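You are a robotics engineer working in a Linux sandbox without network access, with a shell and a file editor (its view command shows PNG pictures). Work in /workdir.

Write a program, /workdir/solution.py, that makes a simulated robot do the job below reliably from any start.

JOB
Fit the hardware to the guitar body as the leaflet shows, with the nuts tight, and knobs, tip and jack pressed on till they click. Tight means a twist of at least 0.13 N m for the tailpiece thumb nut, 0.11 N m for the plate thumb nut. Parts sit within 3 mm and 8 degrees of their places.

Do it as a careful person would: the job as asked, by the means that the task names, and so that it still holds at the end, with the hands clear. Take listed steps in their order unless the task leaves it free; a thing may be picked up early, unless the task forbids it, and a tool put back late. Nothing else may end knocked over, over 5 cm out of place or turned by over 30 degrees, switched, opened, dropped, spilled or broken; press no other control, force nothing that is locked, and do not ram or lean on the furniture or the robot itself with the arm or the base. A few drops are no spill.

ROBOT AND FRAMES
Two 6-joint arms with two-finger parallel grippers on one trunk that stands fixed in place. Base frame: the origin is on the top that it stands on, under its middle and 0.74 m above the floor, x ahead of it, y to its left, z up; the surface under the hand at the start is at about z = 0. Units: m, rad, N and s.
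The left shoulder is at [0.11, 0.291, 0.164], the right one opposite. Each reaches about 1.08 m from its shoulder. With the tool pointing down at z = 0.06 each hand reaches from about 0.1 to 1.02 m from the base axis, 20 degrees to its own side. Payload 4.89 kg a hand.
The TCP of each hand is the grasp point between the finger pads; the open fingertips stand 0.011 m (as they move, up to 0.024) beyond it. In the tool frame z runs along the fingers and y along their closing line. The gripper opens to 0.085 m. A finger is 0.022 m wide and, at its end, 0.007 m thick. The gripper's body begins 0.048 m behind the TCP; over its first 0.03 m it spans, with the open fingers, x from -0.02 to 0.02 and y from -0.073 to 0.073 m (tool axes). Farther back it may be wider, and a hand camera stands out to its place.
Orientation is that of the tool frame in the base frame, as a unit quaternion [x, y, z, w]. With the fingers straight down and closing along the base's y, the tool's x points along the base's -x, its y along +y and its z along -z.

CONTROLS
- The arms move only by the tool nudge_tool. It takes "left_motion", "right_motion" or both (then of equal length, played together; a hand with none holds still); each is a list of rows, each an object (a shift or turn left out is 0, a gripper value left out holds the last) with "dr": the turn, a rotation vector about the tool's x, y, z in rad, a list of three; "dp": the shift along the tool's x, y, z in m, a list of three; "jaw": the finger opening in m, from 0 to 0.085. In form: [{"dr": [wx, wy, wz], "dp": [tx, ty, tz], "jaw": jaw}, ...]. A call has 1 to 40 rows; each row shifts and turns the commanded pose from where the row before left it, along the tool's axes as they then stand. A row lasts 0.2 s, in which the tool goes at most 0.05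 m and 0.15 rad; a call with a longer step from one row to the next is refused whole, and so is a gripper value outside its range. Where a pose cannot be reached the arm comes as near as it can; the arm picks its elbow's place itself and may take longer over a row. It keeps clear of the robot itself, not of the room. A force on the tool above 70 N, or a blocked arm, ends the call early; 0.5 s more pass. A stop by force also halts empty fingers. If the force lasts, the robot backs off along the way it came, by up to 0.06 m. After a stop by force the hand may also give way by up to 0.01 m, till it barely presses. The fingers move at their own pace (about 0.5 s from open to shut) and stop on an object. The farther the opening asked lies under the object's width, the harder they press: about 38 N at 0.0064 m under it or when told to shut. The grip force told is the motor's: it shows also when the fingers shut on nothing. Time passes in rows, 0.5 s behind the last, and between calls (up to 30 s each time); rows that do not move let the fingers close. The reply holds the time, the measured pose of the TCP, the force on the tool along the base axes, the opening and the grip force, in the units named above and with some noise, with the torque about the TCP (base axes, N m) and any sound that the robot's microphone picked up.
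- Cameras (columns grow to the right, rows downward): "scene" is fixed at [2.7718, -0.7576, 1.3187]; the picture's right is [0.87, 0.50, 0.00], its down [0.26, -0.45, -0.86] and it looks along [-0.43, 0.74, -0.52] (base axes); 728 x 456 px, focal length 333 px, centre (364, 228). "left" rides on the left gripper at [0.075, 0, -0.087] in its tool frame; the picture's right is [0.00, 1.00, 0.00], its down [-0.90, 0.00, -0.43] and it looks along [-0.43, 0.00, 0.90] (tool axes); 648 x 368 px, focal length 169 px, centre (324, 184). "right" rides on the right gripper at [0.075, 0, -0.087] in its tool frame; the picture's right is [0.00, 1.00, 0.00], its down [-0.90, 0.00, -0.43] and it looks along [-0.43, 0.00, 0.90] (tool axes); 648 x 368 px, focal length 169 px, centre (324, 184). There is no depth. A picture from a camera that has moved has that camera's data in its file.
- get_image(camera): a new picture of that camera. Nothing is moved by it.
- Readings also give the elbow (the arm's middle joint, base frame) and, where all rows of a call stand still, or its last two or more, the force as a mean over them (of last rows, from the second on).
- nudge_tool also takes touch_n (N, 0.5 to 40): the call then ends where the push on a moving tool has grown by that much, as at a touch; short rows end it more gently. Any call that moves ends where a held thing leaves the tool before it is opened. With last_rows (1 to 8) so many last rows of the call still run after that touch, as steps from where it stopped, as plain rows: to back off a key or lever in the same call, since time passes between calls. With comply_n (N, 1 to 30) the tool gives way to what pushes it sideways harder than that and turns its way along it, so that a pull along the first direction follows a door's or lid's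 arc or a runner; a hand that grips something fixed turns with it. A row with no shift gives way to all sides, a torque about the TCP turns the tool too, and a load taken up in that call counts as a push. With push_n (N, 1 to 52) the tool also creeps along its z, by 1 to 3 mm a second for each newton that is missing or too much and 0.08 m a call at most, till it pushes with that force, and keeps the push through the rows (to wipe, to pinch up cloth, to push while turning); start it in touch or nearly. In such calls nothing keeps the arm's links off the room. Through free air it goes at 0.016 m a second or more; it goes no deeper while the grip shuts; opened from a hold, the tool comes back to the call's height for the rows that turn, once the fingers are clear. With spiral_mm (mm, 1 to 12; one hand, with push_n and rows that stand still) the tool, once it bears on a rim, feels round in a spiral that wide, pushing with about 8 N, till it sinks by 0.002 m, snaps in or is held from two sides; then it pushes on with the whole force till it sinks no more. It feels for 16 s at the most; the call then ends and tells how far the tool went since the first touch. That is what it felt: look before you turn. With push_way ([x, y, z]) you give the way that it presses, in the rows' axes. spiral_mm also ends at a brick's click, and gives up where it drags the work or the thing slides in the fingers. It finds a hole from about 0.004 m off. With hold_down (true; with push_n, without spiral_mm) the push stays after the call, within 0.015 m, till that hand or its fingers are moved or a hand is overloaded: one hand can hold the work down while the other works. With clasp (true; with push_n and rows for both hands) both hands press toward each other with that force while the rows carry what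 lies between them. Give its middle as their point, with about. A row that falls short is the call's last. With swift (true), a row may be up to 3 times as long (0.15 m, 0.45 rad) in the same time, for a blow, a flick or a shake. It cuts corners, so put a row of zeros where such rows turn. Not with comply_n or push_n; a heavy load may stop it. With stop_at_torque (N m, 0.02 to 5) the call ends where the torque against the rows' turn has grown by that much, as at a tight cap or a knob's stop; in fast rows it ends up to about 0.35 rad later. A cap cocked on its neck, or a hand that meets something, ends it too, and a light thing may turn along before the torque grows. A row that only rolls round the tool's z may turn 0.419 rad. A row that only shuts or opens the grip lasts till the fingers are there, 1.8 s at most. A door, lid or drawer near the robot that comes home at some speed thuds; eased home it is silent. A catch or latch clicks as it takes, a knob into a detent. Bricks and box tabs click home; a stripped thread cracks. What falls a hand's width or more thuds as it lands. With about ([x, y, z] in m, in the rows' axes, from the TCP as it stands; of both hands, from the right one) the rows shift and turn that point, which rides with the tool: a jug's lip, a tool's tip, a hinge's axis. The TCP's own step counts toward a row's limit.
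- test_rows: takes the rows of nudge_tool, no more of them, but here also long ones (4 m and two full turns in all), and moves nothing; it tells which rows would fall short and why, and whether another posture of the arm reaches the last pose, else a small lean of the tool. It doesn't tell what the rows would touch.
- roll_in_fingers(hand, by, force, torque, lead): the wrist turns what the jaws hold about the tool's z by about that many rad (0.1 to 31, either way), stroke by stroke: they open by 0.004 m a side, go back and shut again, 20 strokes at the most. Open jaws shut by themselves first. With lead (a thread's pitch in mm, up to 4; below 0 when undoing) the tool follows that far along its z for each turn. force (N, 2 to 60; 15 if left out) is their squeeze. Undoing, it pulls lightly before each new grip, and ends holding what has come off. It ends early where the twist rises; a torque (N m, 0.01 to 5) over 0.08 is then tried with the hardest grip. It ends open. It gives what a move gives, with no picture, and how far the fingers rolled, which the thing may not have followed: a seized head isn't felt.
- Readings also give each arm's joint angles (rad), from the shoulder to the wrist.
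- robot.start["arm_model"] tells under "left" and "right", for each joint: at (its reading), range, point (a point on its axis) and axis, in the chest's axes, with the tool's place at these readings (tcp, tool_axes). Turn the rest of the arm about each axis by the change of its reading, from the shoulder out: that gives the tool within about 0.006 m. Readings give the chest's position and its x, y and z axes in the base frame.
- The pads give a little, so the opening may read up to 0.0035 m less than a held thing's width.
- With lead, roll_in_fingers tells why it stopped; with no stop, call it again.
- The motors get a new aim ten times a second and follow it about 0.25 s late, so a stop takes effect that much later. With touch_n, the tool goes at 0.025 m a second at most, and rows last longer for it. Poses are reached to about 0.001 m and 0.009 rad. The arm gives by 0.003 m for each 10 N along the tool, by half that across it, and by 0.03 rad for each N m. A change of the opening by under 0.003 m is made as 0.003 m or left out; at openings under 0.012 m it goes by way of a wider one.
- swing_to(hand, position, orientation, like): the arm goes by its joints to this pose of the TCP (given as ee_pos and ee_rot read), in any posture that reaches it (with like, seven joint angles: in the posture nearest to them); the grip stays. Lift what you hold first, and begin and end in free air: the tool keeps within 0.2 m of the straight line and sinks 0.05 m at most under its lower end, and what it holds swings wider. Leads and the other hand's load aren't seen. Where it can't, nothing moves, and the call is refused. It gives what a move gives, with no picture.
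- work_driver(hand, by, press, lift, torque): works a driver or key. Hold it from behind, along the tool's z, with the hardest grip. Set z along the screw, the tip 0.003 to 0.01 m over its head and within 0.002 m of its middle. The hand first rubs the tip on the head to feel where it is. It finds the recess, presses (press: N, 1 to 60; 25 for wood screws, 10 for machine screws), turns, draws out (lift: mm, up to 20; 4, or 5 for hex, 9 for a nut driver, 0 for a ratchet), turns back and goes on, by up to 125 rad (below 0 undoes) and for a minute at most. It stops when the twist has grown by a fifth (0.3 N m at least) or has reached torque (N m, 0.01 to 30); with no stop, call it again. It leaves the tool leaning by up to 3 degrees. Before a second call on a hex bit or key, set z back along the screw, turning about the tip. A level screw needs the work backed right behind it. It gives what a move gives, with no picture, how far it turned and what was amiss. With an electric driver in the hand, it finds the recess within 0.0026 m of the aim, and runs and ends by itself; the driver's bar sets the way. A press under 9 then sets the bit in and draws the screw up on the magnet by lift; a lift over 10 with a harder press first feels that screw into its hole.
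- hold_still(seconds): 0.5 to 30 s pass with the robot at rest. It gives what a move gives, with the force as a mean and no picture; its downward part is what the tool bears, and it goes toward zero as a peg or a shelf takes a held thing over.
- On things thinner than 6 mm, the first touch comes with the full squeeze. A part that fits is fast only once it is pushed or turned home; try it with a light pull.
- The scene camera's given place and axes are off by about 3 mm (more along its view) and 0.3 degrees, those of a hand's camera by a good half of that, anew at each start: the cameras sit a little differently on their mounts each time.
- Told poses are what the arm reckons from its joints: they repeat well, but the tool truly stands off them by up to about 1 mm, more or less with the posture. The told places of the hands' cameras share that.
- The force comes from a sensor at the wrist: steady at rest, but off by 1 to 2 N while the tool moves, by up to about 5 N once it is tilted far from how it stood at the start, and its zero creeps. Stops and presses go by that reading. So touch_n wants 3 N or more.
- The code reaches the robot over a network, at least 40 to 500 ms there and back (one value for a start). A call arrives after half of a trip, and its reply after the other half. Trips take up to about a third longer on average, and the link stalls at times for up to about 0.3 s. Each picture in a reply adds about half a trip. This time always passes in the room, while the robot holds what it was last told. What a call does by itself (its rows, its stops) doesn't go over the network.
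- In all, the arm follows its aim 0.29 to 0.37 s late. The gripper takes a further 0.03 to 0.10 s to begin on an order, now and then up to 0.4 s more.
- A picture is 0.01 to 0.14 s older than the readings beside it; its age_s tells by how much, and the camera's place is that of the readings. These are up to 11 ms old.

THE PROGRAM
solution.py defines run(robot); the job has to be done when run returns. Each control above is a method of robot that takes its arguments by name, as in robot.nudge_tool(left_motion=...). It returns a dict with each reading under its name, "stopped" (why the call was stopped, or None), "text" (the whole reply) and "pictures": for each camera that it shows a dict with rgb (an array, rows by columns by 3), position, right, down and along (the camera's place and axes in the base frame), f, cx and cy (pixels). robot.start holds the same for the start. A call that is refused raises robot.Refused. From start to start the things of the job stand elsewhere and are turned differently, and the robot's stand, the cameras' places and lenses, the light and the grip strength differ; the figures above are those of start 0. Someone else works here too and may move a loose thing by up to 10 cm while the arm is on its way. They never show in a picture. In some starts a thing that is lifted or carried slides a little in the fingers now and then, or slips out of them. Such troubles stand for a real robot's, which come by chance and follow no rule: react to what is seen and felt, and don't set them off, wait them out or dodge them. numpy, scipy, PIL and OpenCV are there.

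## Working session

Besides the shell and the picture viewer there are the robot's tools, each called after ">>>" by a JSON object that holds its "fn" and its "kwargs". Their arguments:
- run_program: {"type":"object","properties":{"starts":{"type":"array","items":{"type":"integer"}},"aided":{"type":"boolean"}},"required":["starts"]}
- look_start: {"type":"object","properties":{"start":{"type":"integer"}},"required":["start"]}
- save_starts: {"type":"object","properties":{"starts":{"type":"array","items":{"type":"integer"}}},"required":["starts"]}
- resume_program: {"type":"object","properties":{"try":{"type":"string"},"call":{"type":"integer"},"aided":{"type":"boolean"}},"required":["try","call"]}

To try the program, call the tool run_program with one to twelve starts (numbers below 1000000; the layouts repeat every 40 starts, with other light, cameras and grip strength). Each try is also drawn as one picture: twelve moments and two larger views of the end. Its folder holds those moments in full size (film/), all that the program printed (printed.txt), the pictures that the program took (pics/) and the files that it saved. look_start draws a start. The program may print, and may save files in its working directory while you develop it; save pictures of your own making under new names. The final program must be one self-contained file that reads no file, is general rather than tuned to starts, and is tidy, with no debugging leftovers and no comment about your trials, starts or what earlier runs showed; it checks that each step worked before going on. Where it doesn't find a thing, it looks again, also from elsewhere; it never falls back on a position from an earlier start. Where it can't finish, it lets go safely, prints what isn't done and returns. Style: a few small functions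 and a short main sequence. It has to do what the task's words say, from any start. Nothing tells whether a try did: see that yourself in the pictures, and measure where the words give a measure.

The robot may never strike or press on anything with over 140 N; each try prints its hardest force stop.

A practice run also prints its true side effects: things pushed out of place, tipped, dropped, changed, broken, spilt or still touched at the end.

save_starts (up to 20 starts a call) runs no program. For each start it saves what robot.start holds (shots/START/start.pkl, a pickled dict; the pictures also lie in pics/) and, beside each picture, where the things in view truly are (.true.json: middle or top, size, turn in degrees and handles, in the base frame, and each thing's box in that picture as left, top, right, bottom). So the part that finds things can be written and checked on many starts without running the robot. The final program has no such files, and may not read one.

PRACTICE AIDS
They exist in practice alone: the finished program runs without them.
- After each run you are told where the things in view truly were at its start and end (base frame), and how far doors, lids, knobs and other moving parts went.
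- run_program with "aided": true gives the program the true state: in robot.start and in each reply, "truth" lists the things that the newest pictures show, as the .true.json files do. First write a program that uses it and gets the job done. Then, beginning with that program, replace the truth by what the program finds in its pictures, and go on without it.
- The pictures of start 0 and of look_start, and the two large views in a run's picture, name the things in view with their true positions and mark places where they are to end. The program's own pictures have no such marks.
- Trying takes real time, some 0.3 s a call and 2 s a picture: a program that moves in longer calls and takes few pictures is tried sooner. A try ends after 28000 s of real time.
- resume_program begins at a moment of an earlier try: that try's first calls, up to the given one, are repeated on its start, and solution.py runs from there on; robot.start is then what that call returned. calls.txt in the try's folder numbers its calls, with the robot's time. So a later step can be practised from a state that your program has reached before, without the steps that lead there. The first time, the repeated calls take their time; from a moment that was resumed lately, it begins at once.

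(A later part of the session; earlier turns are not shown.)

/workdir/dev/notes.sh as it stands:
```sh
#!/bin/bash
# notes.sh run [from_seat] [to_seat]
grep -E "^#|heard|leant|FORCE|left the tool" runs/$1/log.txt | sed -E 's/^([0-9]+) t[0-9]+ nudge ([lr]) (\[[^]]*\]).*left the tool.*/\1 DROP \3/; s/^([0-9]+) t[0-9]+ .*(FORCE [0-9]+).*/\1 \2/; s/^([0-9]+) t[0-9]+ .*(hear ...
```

>>> {"fn": "run_program", "kwargs": {"starts": [1,31,39,22,32,54,74,52,63,64,78,59], "aided": true}}

```text
start 1: the program ran to its end; ended at 2783 s after 1063 calls; force stops 0; side effects: none; picture: runs/032_start1/film.png
truly, at the start (base frame, m): bare guitar body middle [0.602, 0.179, 0.034], turned 91.0 degrees; cream pickup middle [0.72, -0.282, 0.021], turned 166.0 degrees; pickup ring middle [0.583, -0.143, 0.013], turned -179.0 degrees; black pickup middle [0.67, -0.121, 0.023], turned 20.0 degrees; pickup ring middle [0.497, -0.145, 0.013], turned -179.0 degrees; guitar bridge middle [0.785, -0.26, 0.016], turned 19.0 degrees; tailpiece middle [0.529, -0.218, 0.016], turned 91.0 degrees; control plate middle [0.62, 0.458, 0.024], turned 180.0 degrees; tailpiece thumb nut middle [0.766, 0.481, 0.015], turned 28.0 degrees; tailpiece thumb nut middle [0.7, 0.58, 0.015], turned 90.0 degrees; guitar knob middle [0.594, 0.522, 0.018], turned 90.0 degrees; guitar knob middle [0.598, 0.564, 0.018], turned -168.0 degrees; guitar knob middle [0.541, 0.522, 0.018], turned 90.0 degrees; green parts board middle [0.62, -0.178, 0.005], turned 91.0 degrees; pink jack plug middle [0.25, 0.546, 0.016], turned 178.0 degrees; blue jack plug middle [0.29, 0.546, 0.016], turned 1.0 degrees
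truly, at the end (base frame, m): bare guitar body middle [0.599, 0.174, 0.034], turned 91.0 degrees; cream pickup middle [0.6, 0.113, 0.042], turned 92.0 degrees; pickup ring middle [0.599, 0.198, 0.048], turned 90.0 degrees; black pickup middle [0.599, 0.199, 0.042], turned -89.0 degrees; pickup ring middle [0.599, 0.113, 0.048], turned 93.0 degrees; guitar bridge middle [0.598, 0.246, 0.059], turned -89.0 degrees; tailpiece middle [0.597, 0.296, 0.053], turned 91.0 degrees; control plate middle [0.5, 0.274, 0.048], turned 91.0 degrees; tailpiece thumb nut middle [0.555, 0.294, 0.065], turned 18.0 degrees; tailpiece thumb nut middle [0.637, 0.296, 0.065], turned 82.0 degrees; barrel jack middle [0.67, 0.352, 0.042], turned -111.0 degrees; guitar knob middle [0.5, 0.254, 0.058], turned -70.0 degrees; guitar knob middle [0.499, 0.286, 0.058], turned -73.0 degrees; green band t-shirt middle [0.461, -0.444, 0.046], its own corners (two of the hem, then the upper outer ends) [[0.363, -0.401, 0.002], [0.395, -0.42, 0.001], [0.365, -0.484, 0.03], [0.365, -0.469, 0.004]], the middle of its top edge [0.52, -0.465, 0.079], 13% lying open
truly, parts that move: brown mailer right outer wall turns from 90 (shut) to 0 (open) degrees: 0 at the start, 0 to 0 on the way, 0 at the end; brown mailer right inner wall turns from 90 (shut) to 0 (open) degrees: 0 at the start, 0 to 0 on the way, 0 at the end; brown mailer front wall turns from 90 (shut) to 0 (open) degrees: 0 at the start, 0 to 0 on the way, 0 at the end; brown mailer left front ear turns from 90 (shut) to 0 (open) degrees: -0 at the start, -0 to -0 on the way, -0 at the end
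All parts are fitted and checked.

start 31: the program ran to its end; ended at 2203 s after 997 calls; force stops 0; side effects: none; picture: runs/032_start31/film.png
truly, at the start (base frame, m): bare guitar body middle [0.618, 0.17, 0.034], turned 90.0 degrees; cream pickup middle [0.784, -0.169, 0.023], turned -90.0 degrees; pickup ring middle [0.584, -0.139, 0.013], turned -180.0 degrees; black pickup middle [0.672, -0.091, 0.023], turned -88.0 degrees; pickup ring middle [0.446, -0.126, 0.011], turned -169.0 degrees; guitar bridge middle [0.727, -0.25, 0.016], turned 131.0 degrees; tailpiece middle [0.646, -0.248, 0.016], turned 0.0 degrees; control plate middle [0.62, 0.458, 0.024], turned -180.0 degrees; tailpiece thumb nut middle [0.688, 0.503, 0.015], turned -144.0 degrees; tailpiece thumb nut middle [0.714, 0.544, 0.015], turned -96.0 degrees; barrel jack middle [0.785, 0.367, 0.01], turned -130.0 degrees; plate thumb nut middle [0.635, 0.535, 0.014], turned 151.0 degrees; plate thumb nut middle [0.647, 0.58, 0.014], turned 90.0 degrees; guitar knob middle [0.775, 0.568, 0.018], turned -75.0 degrees; guitar knob middle [0.585, 0.596, 0.018], turned 168.0 degrees; guitar knob middle [0.736, 0.473, 0.018], turned 49.0 degrees
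truly, at the end (base frame, m): bare guitar body middle [0.618, 0.17, 0.034], turned 90.0 degrees; cream pickup middle [0.533, 0.116, 0.058], turned -4.0 degrees; pickup ring middle [0.62, 0.194, 0.048], turned 90.0 degrees; black pickup middle [0.388, 0.202, 0.014], turned 168.0 degrees; pickup ring middle [0.618, 0.108, 0.048], turned -90.0 degrees; guitar bridge middle [0.727, -0.25, 0.016], turned 131.0 degrees; tailpiece middle [0.646, -0.248, 0.016], turned 0.0 degrees; control plate middle [0.62, 0.458, 0.024], turned -180.0 degrees; tailpiece thumb nut middle [0.688, 0.503, 0.015], turned -144.0 degrees; tailpiece thumb nut middle [0.714, 0.544, 0.015], turned -96.0 degrees; barrel jack middle [0.785, 0.367, 0.01], turned -130.0 degrees; plate thumb nut middle [0.635, 0.535, 0.014], turned 151.0 degrees; plate thumb nut middle [0.647, 0.58, 0.014], turned 90.0 degrees; guitar knob middle [0.775, 0.568, 0.018], turned -75.0 degrees; guitar knob middle [0.585, 0.596, 0.018], turned 168.0 degrees; guitar knob middle [0.736, 0.473, 0.018], turned 49.0 degrees
GAVE UP 0 cream pickup SeatTimeout
GAVE UP 1 black pickup SeatTimeout
GAVE UP 3 pickup ring Trouble
cut short

start 39: the program ran to its end; ended at 2800 s after 1124 calls; force stops 0; side effects: none; picture: runs/032_start39/film.png
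truly, at the start (base frame, m): bare guitar body middle [0.569, 0.277, 0.034], turned 91.0 degrees; cream pickup middle [0.733, -0.018, 0.023], turned -91.0 degrees; pickup ring middle [0.534, -0.039, 0.013], turned 180.0 degrees; black pickup middle [0.605, -0.03, 0.023], turned 18.0 degrees; pickup ring middle [0.395, -0.028, 0.012], turned 108.0 degrees; guitar bridge middle [0.715, -0.167, 0.016], turned -88.0 degrees; tailpiece middle [0.409, -0.128, 0.016], turned 40.0 degrees; control plate middle [0.57, 0.558, 0.024], turned -180.0 degrees; tailpiece thumb nut middle [0.65, 0.622, 0.015], turned 90.0 degrees; tailpiece thumb nut middle [0.581, 0.655, 0.015], turned -165.0 degrees; barrel jack middle [0.413, 0.733, 0.009], turned -1.0 degrees; plate thumb nut middle [0.67, 0.659, 0.014], turned 168.0 degrees; plate thumb nut middle [0.615, 0.689, 0.014], turned 66.0 degrees; guitar knob middle [0.725, 0.669, 0.018], turned 95.0 degrees; guitar knob middle [0.544, 0.68, 0.018], turned 90.0 degrees; guitar knob middle [0.684, 0.572, 0.018], turned -89.0 degrees
truly, at the end (base frame, m): bare guitar body middle [0.565, 0.277, 0.034], turned 91.0 degrees; cream pickup middle [0.566, 0.216, 0.042], turned -89.0 degrees; pickup ring middle [0.564, 0.3, 0.048], turned 91.0 degrees; black pickup middle [0.564, 0.301, 0.042], turned -89.0 degrees; pickup ring middle [0.565, 0.216, 0.048], turned -89.0 degrees; guitar bridge middle [0.565, 0.348, 0.059], turned -90.0 degrees; tailpiece middle [0.563, 0.398, 0.053], turned -89.0 degrees; control plate middle [0.466, 0.376, 0.048], turned 91.0 degrees; tailpiece thumb nut middle [0.522, 0.397, 0.065], turned 78.0 degrees; tailpiece thumb nut middle [0.604, 0.398, 0.065], turned -166.0 degrees; barrel jack middle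 [0.637, 0.454, 0.042], turned 115.0 degrees; plate thumb nut middle [0.465, 0.452, 0.051], turned -104.0 degrees; guitar knob middle [0.466, 0.388, 0.058], turned -173.0 degrees; guitar knob middle [0.466, 0.356, 0.058], turned -179.0 degrees; guitar knob middle [0.466, 0.42, 0.058], turned 162.0 degrees
All parts are fitted and checked.

start 22: the program ran to its end; ended at 3289 s after 1166 calls; force stops 0; side effects: none; picture: runs/032_start22/film.png
truly, at the start (base frame, m): bare guitar body middle [0.62, 0.223, 0.034], turned 89.0 degrees; cream pickup middle [0.751, -0.14, 0.023], turned 92.0 degrees; pickup ring middle [0.589, -0.126, 0.013], turned -171.0 degrees; black pickup middle [0.653, -0.109, 0.023], turned 11.0 degrees; pickup ring middle [0.386, -0.067, 0.004], turned 160.0 degrees; guitar bridge middle [0.64, -0.213, 0.016], turned -79.0 degrees; tailpiece middle [0.477, -0.17, 0.016], turned -9.0 degrees; control plate middle [0.625, 0.516, 0.024], turned -180.0 degrees; tailpiece thumb nut middle [0.696, 0.612, 0.015], turned -15.0 degrees; tailpiece thumb nut middle [0.742, 0.598, 0.015], turned -110.0 degrees; barrel jack middle [0.47, 0.69, 0.009], turned 8.0 degrees; plate thumb nut middle [0.652, 0.58, 0.014], turned 90.0 degrees; guitar knob middle [0.615, 0.596, 0.018], turned -14.0 degrees; guitar knob middle [0.599, 0.638, 0.018], turned 90.0 degrees; guitar knob middle [0.555, 0.636, 0.018], turned -65.0 degrees; green parts board middle [0.631, -0.156, 0.005], turned 99.0 degrees
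truly, at the end (base frame, m): bare guitar body middle [0.616, 0.223, 0.034], turned 90.0 degrees; cream pickup middle [0.617, 0.162, 0.042], turned 90.0 degrees; pickup ring middle [0.618, 0.247, 0.048], turned 90.0 degrees; black pickup middle [0.617, 0.248, 0.042], turned -90.0 degrees; pickup ring middle [0.617, 0.162, 0.048], turned 90.0 degrees; guitar bridge middle [0.617, 0.294, 0.059], turned -90.0 degrees; tailpiece middle [0.617, 0.344, 0.053], turned -90.0 degrees; control plate middle [0.52, 0.324, 0.048], turned 90.0 degrees; tailpiece thumb nut middle [0.657, 0.344, 0.065], turned -33.0 degrees; tailpiece thumb nut middle [0.575, 0.344, 0.065], turned -122.0 degrees; barrel jack middle [0.691, 0.399, 0.042], turned -164.0 degrees; guitar knob middle [0.52, 0.368, 0.058], turned -23.0 degrees; guitar knob middle [0.52, 0.336, 0.058], turned -172.0 degrees; guitar knob middle [0.52, 0.304, 0.058], turned 34.0 degrees
All parts are fitted and checked.

start 32: the program ran to its end; ended at 2687 s after 993 calls; force stops 0; side effects: none; picture: runs/032_start32/film.png
truly, at the start (base frame, m): bare guitar body middle [0.618, 0.22, 0.034], turned 90.0 degrees; cream pickup middle [0.616, -0.224, 0.023], turned -37.0 degrees; pickup ring middle [0.589, -0.104, 0.013], turned 176.0 degrees; black pickup middle [0.677, -0.11, 0.023], turned 176.0 degrees; pickup ring middle [0.425, -0.084, 0.009], turned 156.0 degrees; guitar bridge middle [0.719, -0.209, 0.016], turned -132.0 degrees; tailpiece middle [0.514, -0.213, 0.016], turned -169.0 degrees; control plate middle [0.62, 0.508, 0.024], turned -180.0 degrees; tailpiece thumb nut middle [0.701, 0.647, 0.015], turned 1.0 degrees; tailpiece thumb nut middle [0.577, 0.551, 0.015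], turned -75.0 degrees; guitar knob middle [0.738, 0.653, 0.018], turned -141.0 degrees; guitar knob middle [0.541, 0.572, 0.018], turned 90.0 degrees; green parts board middle [0.623, -0.142, 0.005], turned 86.0 degrees; green band t-shirt middle [0.461, -0.394, 0.046], its own corners (two of the hem, then the upper outer ends) [[0.363, -0.351, 0.002], [0.395, -0.37, 0.001], [0.365, -0.434, 0.03], [0.365, -0.419, 0.004]], the middle of its top edge [0.52, -0.415, 0.079], 13% lying open; guitar leaflet middle [0.288, 0.261, 0.133], turned 95.0 degrees; blue jack plug middle [0.324, 0.596, 0.016], turned 178.0 degrees
truly, at the end (base frame, m): bare guitar body middle [0.619, 0.225, 0.034], turned 89.0 degrees; cream pickup middle [0.617, 0.164, 0.042], turned -91.0 degrees; pickup ring middle [0.618, 0.248, 0.048], turned 89.0 degrees; black pickup middle [0.618, 0.249, 0.042], turned -91.0 degrees; pickup ring middle [0.617, 0.164, 0.048], turned 89.0 degrees; guitar bridge middle [0.619, 0.296, 0.059], turned -90.0 degrees; tailpiece middle [0.619, 0.346, 0.053], turned 89.0 degrees; control plate middle [0.522, 0.327, 0.048], turned 89.0 degrees; tailpiece thumb nut middle [0.579, 0.347, 0.065], turned -54.0 degrees; tailpiece thumb nut middle [0.661, 0.345, 0.065], turned -85.0 degrees; barrel jack middle [0.696, 0.4, 0.042], turned -49.0 degrees; plate thumb nut middle [0.524, 0.403, 0.051], turned 53.0 degrees; guitar knob middle [0.523, 0.339, 0.058], turned -142.0 degrees; guitar knob middle [0.522, 0.307, 0.058], turned 28.0 degrees; guitar knob middle [0.523, 0.371, 0.058], turned 180.0 degrees
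All parts are fitted and checked.

start 54: the program ran to its end; ended at 4303 s after 1813 calls; force stops 0; side effects: none; picture: runs/032_start54/film.png
truly, at the start (base frame, m): bare guitar body middle [0.609, 0.267, 0.034], turned 90.0 degrees; cream pickup middle [0.749, -0.055, 0.023], turned 177.0 degrees; pickup ring middle [0.583, -0.047, 0.013], turned 177.0 degrees; black pickup middle [0.671, -0.051, 0.023], turned 177.0 degrees; pickup ring middle [0.498, -0.042, 0.013], turned 177.0 degrees; guitar bridge middle [0.719, -0.127, 0.016], turned -93.0 degrees; tailpiece middle [0.584, -0.157, 0.016], turned -42.0 degrees; control plate middle [0.605, 0.557, 0.024], turned -162.0 degrees; bridge collar middle [0.658, 0.643, 0.013], turned -16.0 degrees; tailpiece thumb nut middle [0.703, 0.626, 0.015], turned 92.0 degrees; tailpiece thumb nut middle [0.753, 0.626, 0.015], turned -50.0 degrees; barrel jack middle [0.775, 0.534, 0.02], turned 124.0 degrees; plate thumb nut middle [0.587, 0.655, 0.014], turned -23.0 degrees; plate thumb nut middle [0.627, 0.68, 0.014], turned -73.0 degrees; guitar knob middle [0.597, 0.621, 0.018], turned 92.0 degrees; guitar knob middle [0.583, 0.703, 0.018], turned 152.0 degrees
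truly, at the end (base frame, m): bare guitar body middle [0.608, 0.266, 0.034], turned 92.0 degrees; cream pickup middle [0.61, 0.205, 0.042], turned 92.0 degrees; pickup ring middle [0.607, 0.286, 0.048], turned 89.0 degrees; black pickup middle [0.552, 0.186, 0.061], turned -23.0 degrees; guitar bridge middle [0.605, 0.336, 0.059], turned 92.0 degrees; tailpiece middle [0.603, 0.386, 0.053], turned -88.0 degrees; control plate middle [0.507, 0.363, 0.048], turned 92.0 degrees; barrel jack middle [0.677, 0.444, 0.043], turned 161.0 degrees; plate thumb nut middle [0.587, 0.655, 0.014], turned -23.0 degrees; plate thumb nut middle [0.627, 0.68, 0.014], turned -73.0 degrees; guitar knob middle [0.597, 0.621, 0.018], turned 92.0 degrees; guitar knob middle [0.583, 0.703, 0.018], turned 152.0 degrees; guitar knob middle [0.544, 0.619, 0.018], turned 92.0 degrees; switch tip middle [0.542, 0.677, 0.018], turned 92.0 degrees; brown parts board middle [0.623, 0.62, 0.005], turned 92.0 degrees; orange jack plug middle [0.398, 0.646, 0.016], turned 1.0 degrees
truly, parts that move: brown mailer front wall turns from 90 (shut) to 0 (open) degrees: 0 at the start, 0 to 0 on the way, 0 at the end; brown mailer left front ear turns from 90 (shut) to 0 (open) degrees: -0 at the start, -0 to -0 on the way, -0 at the end
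GAVE UP 1 black pickup SeatTimeout
GAVE UP 3 pickup ring SeatTimeout
cut short

start 74: the program ran to its end; ended at 2566 s after 971 calls; force stops 0; side effects: none; picture: runs/032_start74/film.png
truly, at the start (base frame, m): bare guitar body middle [0.553, 0.27, 0.034], turned 91.0 degrees; cream pickup middle [0.716, -0.07, 0.023], turned 87.0 degrees; pickup ring middle [0.53, -0.038, 0.013], turned 179.0 degrees; black pickup middle [0.618, -0.039, 0.023], turned 179.0 degrees; pickup ring middle [0.378, -0.029, 0.01], turned -107.0 degrees; guitar bridge middle [0.708, -0.141, 0.016], turned 74.0 degrees; tailpiece middle [0.469, -0.159, 0.016], turned -122.0 degrees; control plate middle [0.586, 0.562, 0.024], turned -176.0 degrees; barrel jack middle [0.421, 0.642, 0.02], turned -150.0 degrees; guitar knob middle [0.563, 0.661, 0.018], turned -67.0 degrees; guitar knob middle [0.526, 0.624, 0.018], turned 166.0 degrees; green band t-shirt middle [0.411, -0.344, 0.046], its own corners (two of the hem, then the upper outer ends) [[0.313, -0.301, 0.002], [0.345, -0.32, 0.001], [0.315, -0.384, 0.03], [0.315, -0.369, 0.004]], the middle of its top edge [0.47, -0.365, 0.079], 13% lying open; green parts board middle [0.566, -0.074, 0.005], turned 89.0 degrees; yellow patch cord middle [0.109, 0.764, 0.012]; pink patch cord middle [0.183, 0.764, 0.012]; teal lead board middle [0.22, 0.725, 0.005], turned 90.0 degrees
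truly, at the end (base frame, m): bare guitar body middle [0.55, 0.266, 0.034], turned 92.0 degrees; cream pickup middle [0.552, 0.204, 0.042], turned 91.0 degrees; pickup ring middle [0.55, 0.289, 0.048], turned 92.0 degrees; black pickup middle [0.55, 0.29, 0.042], turned 92.0 degrees; pickup ring middle [0.552, 0.204, 0.048], turned -89.0 degrees; guitar bridge middle [0.548, 0.336, 0.059], turned 92.0 degrees; tailpiece middle [0.547, 0.386, 0.053], turned -88.0 degrees; control plate middle [0.45, 0.364, 0.048], turned 92.0 degrees; tailpiece thumb nut middle [0.587, 0.388, 0.065], turned 115.0 degrees; tailpiece thumb nut middle [0.505, 0.385, 0.065], turned 95.0 degrees; barrel jack middle [0.619, 0.444, 0.042], turned -155.0 degrees; guitar knob middle [0.451, 0.344, 0.058], turned 24.0 degrees; guitar knob middle [0.449, 0.408, 0.058], turned 87.0 degrees; guitar knob middle [0.45, 0.376, 0.058], turned -104.0 degrees
truly, parts that move: brown mailer lid turns from 90 (shut) to 0 (open) degrees: -0 at the start, -0 to -0 on the way, -0 at the end; brown mailer right outer wall turns from 90 (shut) to 0 (open) degrees: 0 at the start, 0 to 0 on the way, 0 at the end; brown mailer right inner wall turns from 90 (shut) to 0 (open) degrees: 0 at the start, 0 to 0 on the way, 0 at the end; brown mailer front wall turns from 90 (shut) to 0 (open) degrees: 0 at the start, 0 to 0 on the way, 0 at the end; brown mailer back wall turns from 90 (shut) to 0 (open) degrees: -0 at the start, -0 to -0 on the way, -0 at the end
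All parts are fitted and checked.

start 52: the program ran to its end; ended at 4301 s after 1830 calls; force stops 0; side effects: none; picture: runs/032_start52/film.png
truly, at the start (base frame, m): bare guitar body middle [0.628, 0.221, 0.034], turned 93.0 degrees; cream pickup middle [0.761, -0.129, 0.023], turned -78.0 degrees; pickup ring middle [0.589, -0.098, 0.013], turned -177.0 degrees; black pickup middle [0.677, -0.094, 0.023], turned -177.0 degrees; pickup ring middle [0.354, -0.05, 0.004], turned -179.0 degrees; guitar bridge middle [0.743, -0.226, 0.015], turned -144.0 degrees; tailpiece middle [0.594, -0.213, 0.016], turned -145.0 degrees; control plate middle [0.596, 0.507, 0.024], turned -177.0 degrees; tailpiece thumb nut middle [0.707, 0.634, 0.015], turned -122.0 degrees; tailpiece thumb nut middle [0.604, 0.557, 0.015], turned 109.0 degrees; barrel jack middle [0.435, 0.62, 0.009], turned -131.0 degrees; guitar knob middle [0.654, 0.635, 0.018], turned 160.0 degrees; guitar knob middle [0.594, 0.63, 0.018], turned 90.0 degrees; guitar knob middle [0.666, 0.596, 0.018], turned 100.0 degrees; green parts board middle [0.627, -0.132, 0.005], turned 93.0 degrees; green band t-shirt middle [0.461, -0.394, 0.046], its own corners (two of the hem, then the upper outer ends) [[0.363, -0.351, 0.002], [0.395, -0.37, 0.001], [0.365, -0.434, 0.03], [0.365, -0.419, 0.004]], the middle of its top edge [0.52, -0.415, 0.079], 13% lying open
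truly, at the end (base frame, m): bare guitar body middle [0.623, 0.217, 0.034], turned 92.0 degrees; cream pickup middle [0.625, 0.156, 0.042], turned -88.0 degrees; pickup ring middle [0.623, 0.235, 0.048], turned 92.0 degrees; black pickup middle [0.545, 0.157, 0.058], turned 1.0 degrees; pickup ring middle [0.625, 0.156, 0.048], turned 92.0 degrees; guitar bridge middle [0.621, 0.288, 0.059], turned -88.0 degrees; tailpiece middle [0.618, 0.338, 0.053], turned -88.0 degrees; control plate middle [0.523, 0.314, 0.048], turned 92.0 degrees; tailpiece thumb nut middle [0.66, 0.34, 0.065], turned -118.0 degrees; tailpiece thumb nut middle [0.578, 0.337, 0.065], turned 101.0 degrees; barrel jack middle [0.691, 0.396, 0.042], turned -73.0 degrees; plate thumb nut middle [0.526, 0.238, 0.051], turned 39.0 degrees; plate thumb nut middle [0.519, 0.39, 0.051], turned 18.0 degrees; guitar knob middle [0.654, 0.635, 0.018], turned 160.0 degrees; guitar knob middle [0.594, 0.63, 0.018], turned 90.0 degrees; guitar knob middle [0.666, 0.596, 0.018], turned 100.0 degrees
GAVE UP 1 black pickup SeatTimeout
GAVE UP 3 pickup ring SeatTimeout
cut short

start 63: the program ran to its end; ended at 2610 s after 975 calls; force stops 0; side effects: none; picture: runs/032_start63/film.png
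truly, at the start (base frame, m): bare guitar body middle [0.579, 0.276, 0.034], turned 90.0 degrees; cream pickup middle [0.719, -0.064, 0.023], turned -74.0 degrees; pickup ring middle [0.533, -0.04, 0.013], turned 180.0 degrees; black pickup middle [0.621, -0.04, 0.023], turned 180.0 degrees; pickup ring middle [0.315, -0.02, 0.004], turned -21.0 degrees; guitar bridge middle [0.594, -0.168, 0.016], turned 172.0 degrees; tailpiece middle [0.498, -0.139, 0.016], turned 90.0 degrees; control plate middle [0.57, 0.558, 0.024], turned 180.0 degrees; bridge collar middle [0.641, 0.682, 0.013], turned -47.0 degrees; tailpiece thumb nut middle [0.636, 0.625, 0.015], turned -166.0 degrees; tailpiece thumb nut middle [0.694, 0.58, 0.015], turned -178.0 degrees; barrel jack middle [0.449, 0.689, 0.02], turned -4.0 degrees; plate thumb nut middle [0.597, 0.622, 0.014], turned 90.0 degrees; plate thumb nut middle [0.597, 0.68, 0.014], turned 90.0 degrees; guitar knob middle [0.544, 0.622, 0.018], turned 90.0 degrees; guitar knob middle [0.556, 0.704, 0.018], turned -52.0 degrees
truly, at the end (base frame, m): bare guitar body middle [0.598, 0.307, 0.034], turned 89.0 degrees; cream pickup middle [0.597, 0.247, 0.042], turned -91.0 degrees; pickup ring middle [0.6, 0.331, 0.048], turned 89.0 degrees; black pickup middle [0.599, 0.332, 0.042], turned 89.0 degrees; pickup ring middle [0.598, 0.248, 0.048], turned -91.0 degrees; guitar bridge middle [0.599, 0.378, 0.059], turned 89.0 degrees; tailpiece middle [0.6, 0.427, 0.053], turned 89.0 degrees; control plate middle [0.503, 0.41, 0.048], turned 89.0 degrees; tailpiece thumb nut middle [0.559, 0.429, 0.065], turned -168.0 degrees; tailpiece thumb nut middle [0.641, 0.427, 0.065], turned 173.0 degrees; barrel jack middle [0.676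, 0.482, 0.042], turned -14.0 degrees; guitar knob middle [0.503, 0.422, 0.058], turned -163.0 degrees; guitar knob middle [0.502, 0.39, 0.058], turned -53.0 degrees; guitar knob middle [0.504, 0.454, 0.058], turned 29.0 degrees
All parts are fitted and checked.

start 64: the program ran to its end; ended at 2867 s after 1110 calls; force stops 0; side effects: none; picture: runs/032_start64/film.png
truly, at the start (base frame, m): bare guitar body middle [0.618, 0.17, 0.034], turned 90.0 degrees; cream pickup middle [0.777, -0.139, 0.023], turned -24.0 degrees; pickup ring middle [0.584, -0.139, 0.013], turned 180.0 degrees; black pickup middle [0.672, -0.139, 0.023], turned 180.0 degrees; pickup ring middle [0.371, -0.136, 0.004], turned 79.0 degrees; guitar bridge middle [0.744, -0.247, 0.016], turned 150.0 degrees; tailpiece middle [0.466, -0.224, 0.016], turned 96.0 degrees; control plate middle [0.62, 0.458, 0.024], turned 180.0 degrees; tailpiece thumb nut middle [0.714, 0.524, 0.015], turned 39.0 degrees; tailpiece thumb nut middle [0.675, 0.512, 0.015], turned 88.0 degrees; barrel jack middle [0.467, 0.59, 0.02], turned 2.0 degrees; plate thumb nut middle [0.641, 0.542, 0.014], turned -22.0 degrees; guitar knob middle [0.594, 0.522, 0.018], turned 90.0 degrees; guitar knob middle [0.594, 0.58, 0.018], turned 90.0 degrees; guitar knob middle [0.543, 0.548, 0.018], turned 39.0 degrees; green parts board middle [0.62, -0.175, 0.005], turned 90.0 degrees
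truly, at the end (base frame, m): bare guitar body middle [0.617, 0.169, 0.034], turned 91.0 degrees; cream pickup middle [0.617, 0.108, 0.042], turned -89.0 degrees; pickup ring middle [0.615, 0.192, 0.048], turned 91.0 degrees; black pickup middle [0.616, 0.193, 0.042], turned 91.0 degrees; pickup ring middle [0.617, 0.108, 0.048], turned 91.0 degrees; guitar bridge middle [0.616, 0.24, 0.059], turned 91.0 degrees; tailpiece middle [0.615, 0.289, 0.053], turned 90.0 degrees; control plate middle [0.518, 0.269, 0.048], turned 91.0 degrees; tailpiece thumb nut middle [0.657, 0.29, 0.065], turned -31.0 degrees; tailpiece thumb nut middle [0.575, 0.289, 0.065], turned 83.0 degrees; barrel jack middle [0.69, 0.345, 0.042], turned 3.0 degrees; guitar knob middle [0.519, 0.249, 0.058], turned -179.0 degrees; guitar knob middle [0.518, 0.281, 0.058], turned -180.0 degrees; guitar knob middle [0.518, 0.313, 0.058], turned 128.0 degrees; green band t-shirt middle [0.461, -0.444, 0.046], its own corners (two of the hem, then the upper outer ends) [[0.363, -0.401, 0.002], [0.395, -0.42, 0.001], [0.365, -0.484, 0.03], [0.365, -0.469, 0.004]], the middle of its top edge [0.52, -0.465, 0.079], 13% lying open
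All parts are fitted and checked.

start 78: the program ran to its end; ended at 649 s after 276 calls; force stops 14, the hardest at 154 N; side effects: axe ring1 is still touched; hardware leaflet is still touched; picture: runs/032_start78/film.png
truly, at the start (base frame, m): bare guitar body middle [0.617, 0.327, 0.034], turned 91.0 degrees; cream pickup middle [0.778, -0.037, 0.023], turned 25.0 degrees; pickup ring middle [0.584, 0.011, 0.013], turned -180.0 degrees; black pickup middle [0.672, 0.011, 0.023], turned 180.0 degrees; pickup ring middle [0.328, 0.06, 0.004], turned -45.0 degrees; guitar bridge middle [0.676, -0.105, 0.016], turned 140.0 degrees; tailpiece middle [0.55, -0.088, 0.016], turned 90.0 degrees; tailpiece thumb nut middle [0.778, 0.713, 0.015], turned -41.0 degrees; tailpiece thumb nut middle [0.556, 0.748, 0.015], turned 131.0 degrees; barrel jack middle [0.664, 0.792, 0.009], turned -173.0 degrees; plate thumb nut middle [0.595, 0.721, 0.014], turned -90.0 degrees; guitar knob middle [0.742, 0.664, 0.018], turned 145.0 degrees; blue patch cord middle [0.307, 0.814, 0.012]; orange patch cord middle [0.381, 0.814, 0.012]; teal lead board middle [0.27, 0.775, 0.005], turned 90.0 degrees; yellow patch cord middle [0.159, 0.814, 0.012]
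truly, at the end (base frame, m): bare guitar body middle [0.719, 0.452, 0.034], turned 90.0 degrees; cream pickup middle [0.719, 0.39, 0.042], turned 90.0 degrees; pickup ring middle [0.718, 0.477, 0.048], turned 90.0 degrees; black pickup middle [0.719, 0.477, 0.042], turned 90.0 degrees; pickup ring middle [0.537, 0.312, 0.129], turned 180.0 degrees; guitar bridge middle [0.688, -0.105, 0.016], turned 136.0 degrees; tailpiece middle [0.563, -0.079, 0.016], turned 86.0 degrees; control plate middle [0.647, 0.705, 0.024], turned -175.0 degrees; bridge collar middle [0.714, 0.832, 0.013], turned -77.0 degrees; tailpiece thumb nut middle [0.57, 0.839, 0.015], turned 137.0 degrees; barrel jack middle [0.67, 0.881, 0.01], turned -174.0 degrees; plate thumb nut middle [0.655, 0.771, 0.014], turned 145.0 degrees; plate thumb nut middle [0.611, 0.816, 0.014], turned -84.0 degrees; guitar knob middle [0.599, 0.777, 0.018], turned -69.0 degrees; guitar knob middle [0.562, 0.762, 0.018], turned 96.0 degrees; guitar leaflet middle [0.351, 0.398, 0.133], turned 165.0 degrees
truly, parts that move: brown mailer front wall turns from 90 (shut) to 0 (open) degrees: 0 at the start, 0 to 0 on the way, 0 at the end; brown mailer left front ear turns from 90 (shut) to 0 (open) degrees: -0 at the start, -0 to -0 on the way, -0 at the end
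GAVE UP 3 pickup ring Trouble
Stopped: the right arm did not get there (stopped in row 3 (right hand): the force on the tool passed its limit at 89 N (the readings are from after the stop); the commanded pose is now the measured one).
Not tidied up: the right arm did not get there (stopped in row 2 (right hand): the force on the tool passed its limit at 92 N (the readings are from after the stop); the commanded pose is now the measured one).
Not fitted: pickup ring, bridge collar, bridge collar, tailpiece, guitar bridge, tailpiece thumb nut, tailpiece thumb nut, barrel jack, control plate, plate thumb nut, plate thumb nut, switch tip, guitar knob, guitar knob, guitar knob.

start 59: the program ran to its end; ended at 3076 s after 1261 calls; force stops 0; side effects: none; picture: runs/032_start59/film.png
truly, at the start (base frame, m): bare guitar body middle [0.623, 0.219, 0.034], turned 88.0 degrees; cream pickup middle [0.75, -0.089, 0.023], turned -180.0 degrees; pickup ring middle [0.584, -0.089, 0.013], turned -180.0 degrees; black pickup middle [0.672, -0.089, 0.023], turned -180.0 degrees; pickup ring middle [0.498, -0.089, 0.013], turned -180.0 degrees; guitar bridge middle [0.678, -0.212, 0.016], turned 43.0 degrees; tailpiece middle [0.54, -0.207, 0.016], turned -20.0 degrees; control plate middle [0.735, 0.513, 0.024], turned 2.0 degrees; orange patch cord middle [0.381, 0.714, 0.012]; green parts board middle [0.62, -0.125, 0.005], turned 90.0 degrees; green band t-shirt middle [0.461, -0.394, 0.046], its own corners (two of the hem, then the upper outer ends) [[0.363, -0.351, 0.002], [0.395, -0.37, 0.001], [0.365, -0.434, 0.03], [0.365, -0.419, 0.004]], the middle of its top edge [0.52, -0.415, 0.079], 13% lying open; teal lead board middle [0.27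, 0.675, 0.005], turned 90.0 degrees
truly, at the end (base frame, m): bare guitar body middle [0.623, 0.219, 0.034], turned 89.0 degrees; cream pickup middle [0.622, 0.157, 0.042], turned 88.0 degrees; pickup ring middle [0.625, 0.242, 0.048], turned 88.0 degrees; black pickup middle [0.625, 0.243, 0.042], turned 88.0 degrees; pickup ring middle [0.622, 0.158, 0.048], turned 89.0 degrees; guitar bridge middle [0.626, 0.289, 0.059], turned -92.0 degrees; tailpiece middle [0.627, 0.34, 0.053], turned -91.0 degrees; control plate middle [0.528, 0.322, 0.048], turned 89.0 degrees; tailpiece thumb nut middle [0.585, 0.341, 0.065], turned 22.0 degrees; tailpiece thumb nut middle [0.667, 0.339, 0.065], turned -79.0 degrees; barrel jack middle [0.703, 0.393, 0.042], turned 22.0 degrees; guitar knob middle [0.53, 0.366, 0.058], turned 18.0 degrees; guitar knob middle [0.528, 0.302, 0.058], turned 165.0 degrees; guitar knob middle [0.529, 0.334, 0.058], turned 179.0 degrees
All parts are fitted and checked.
```

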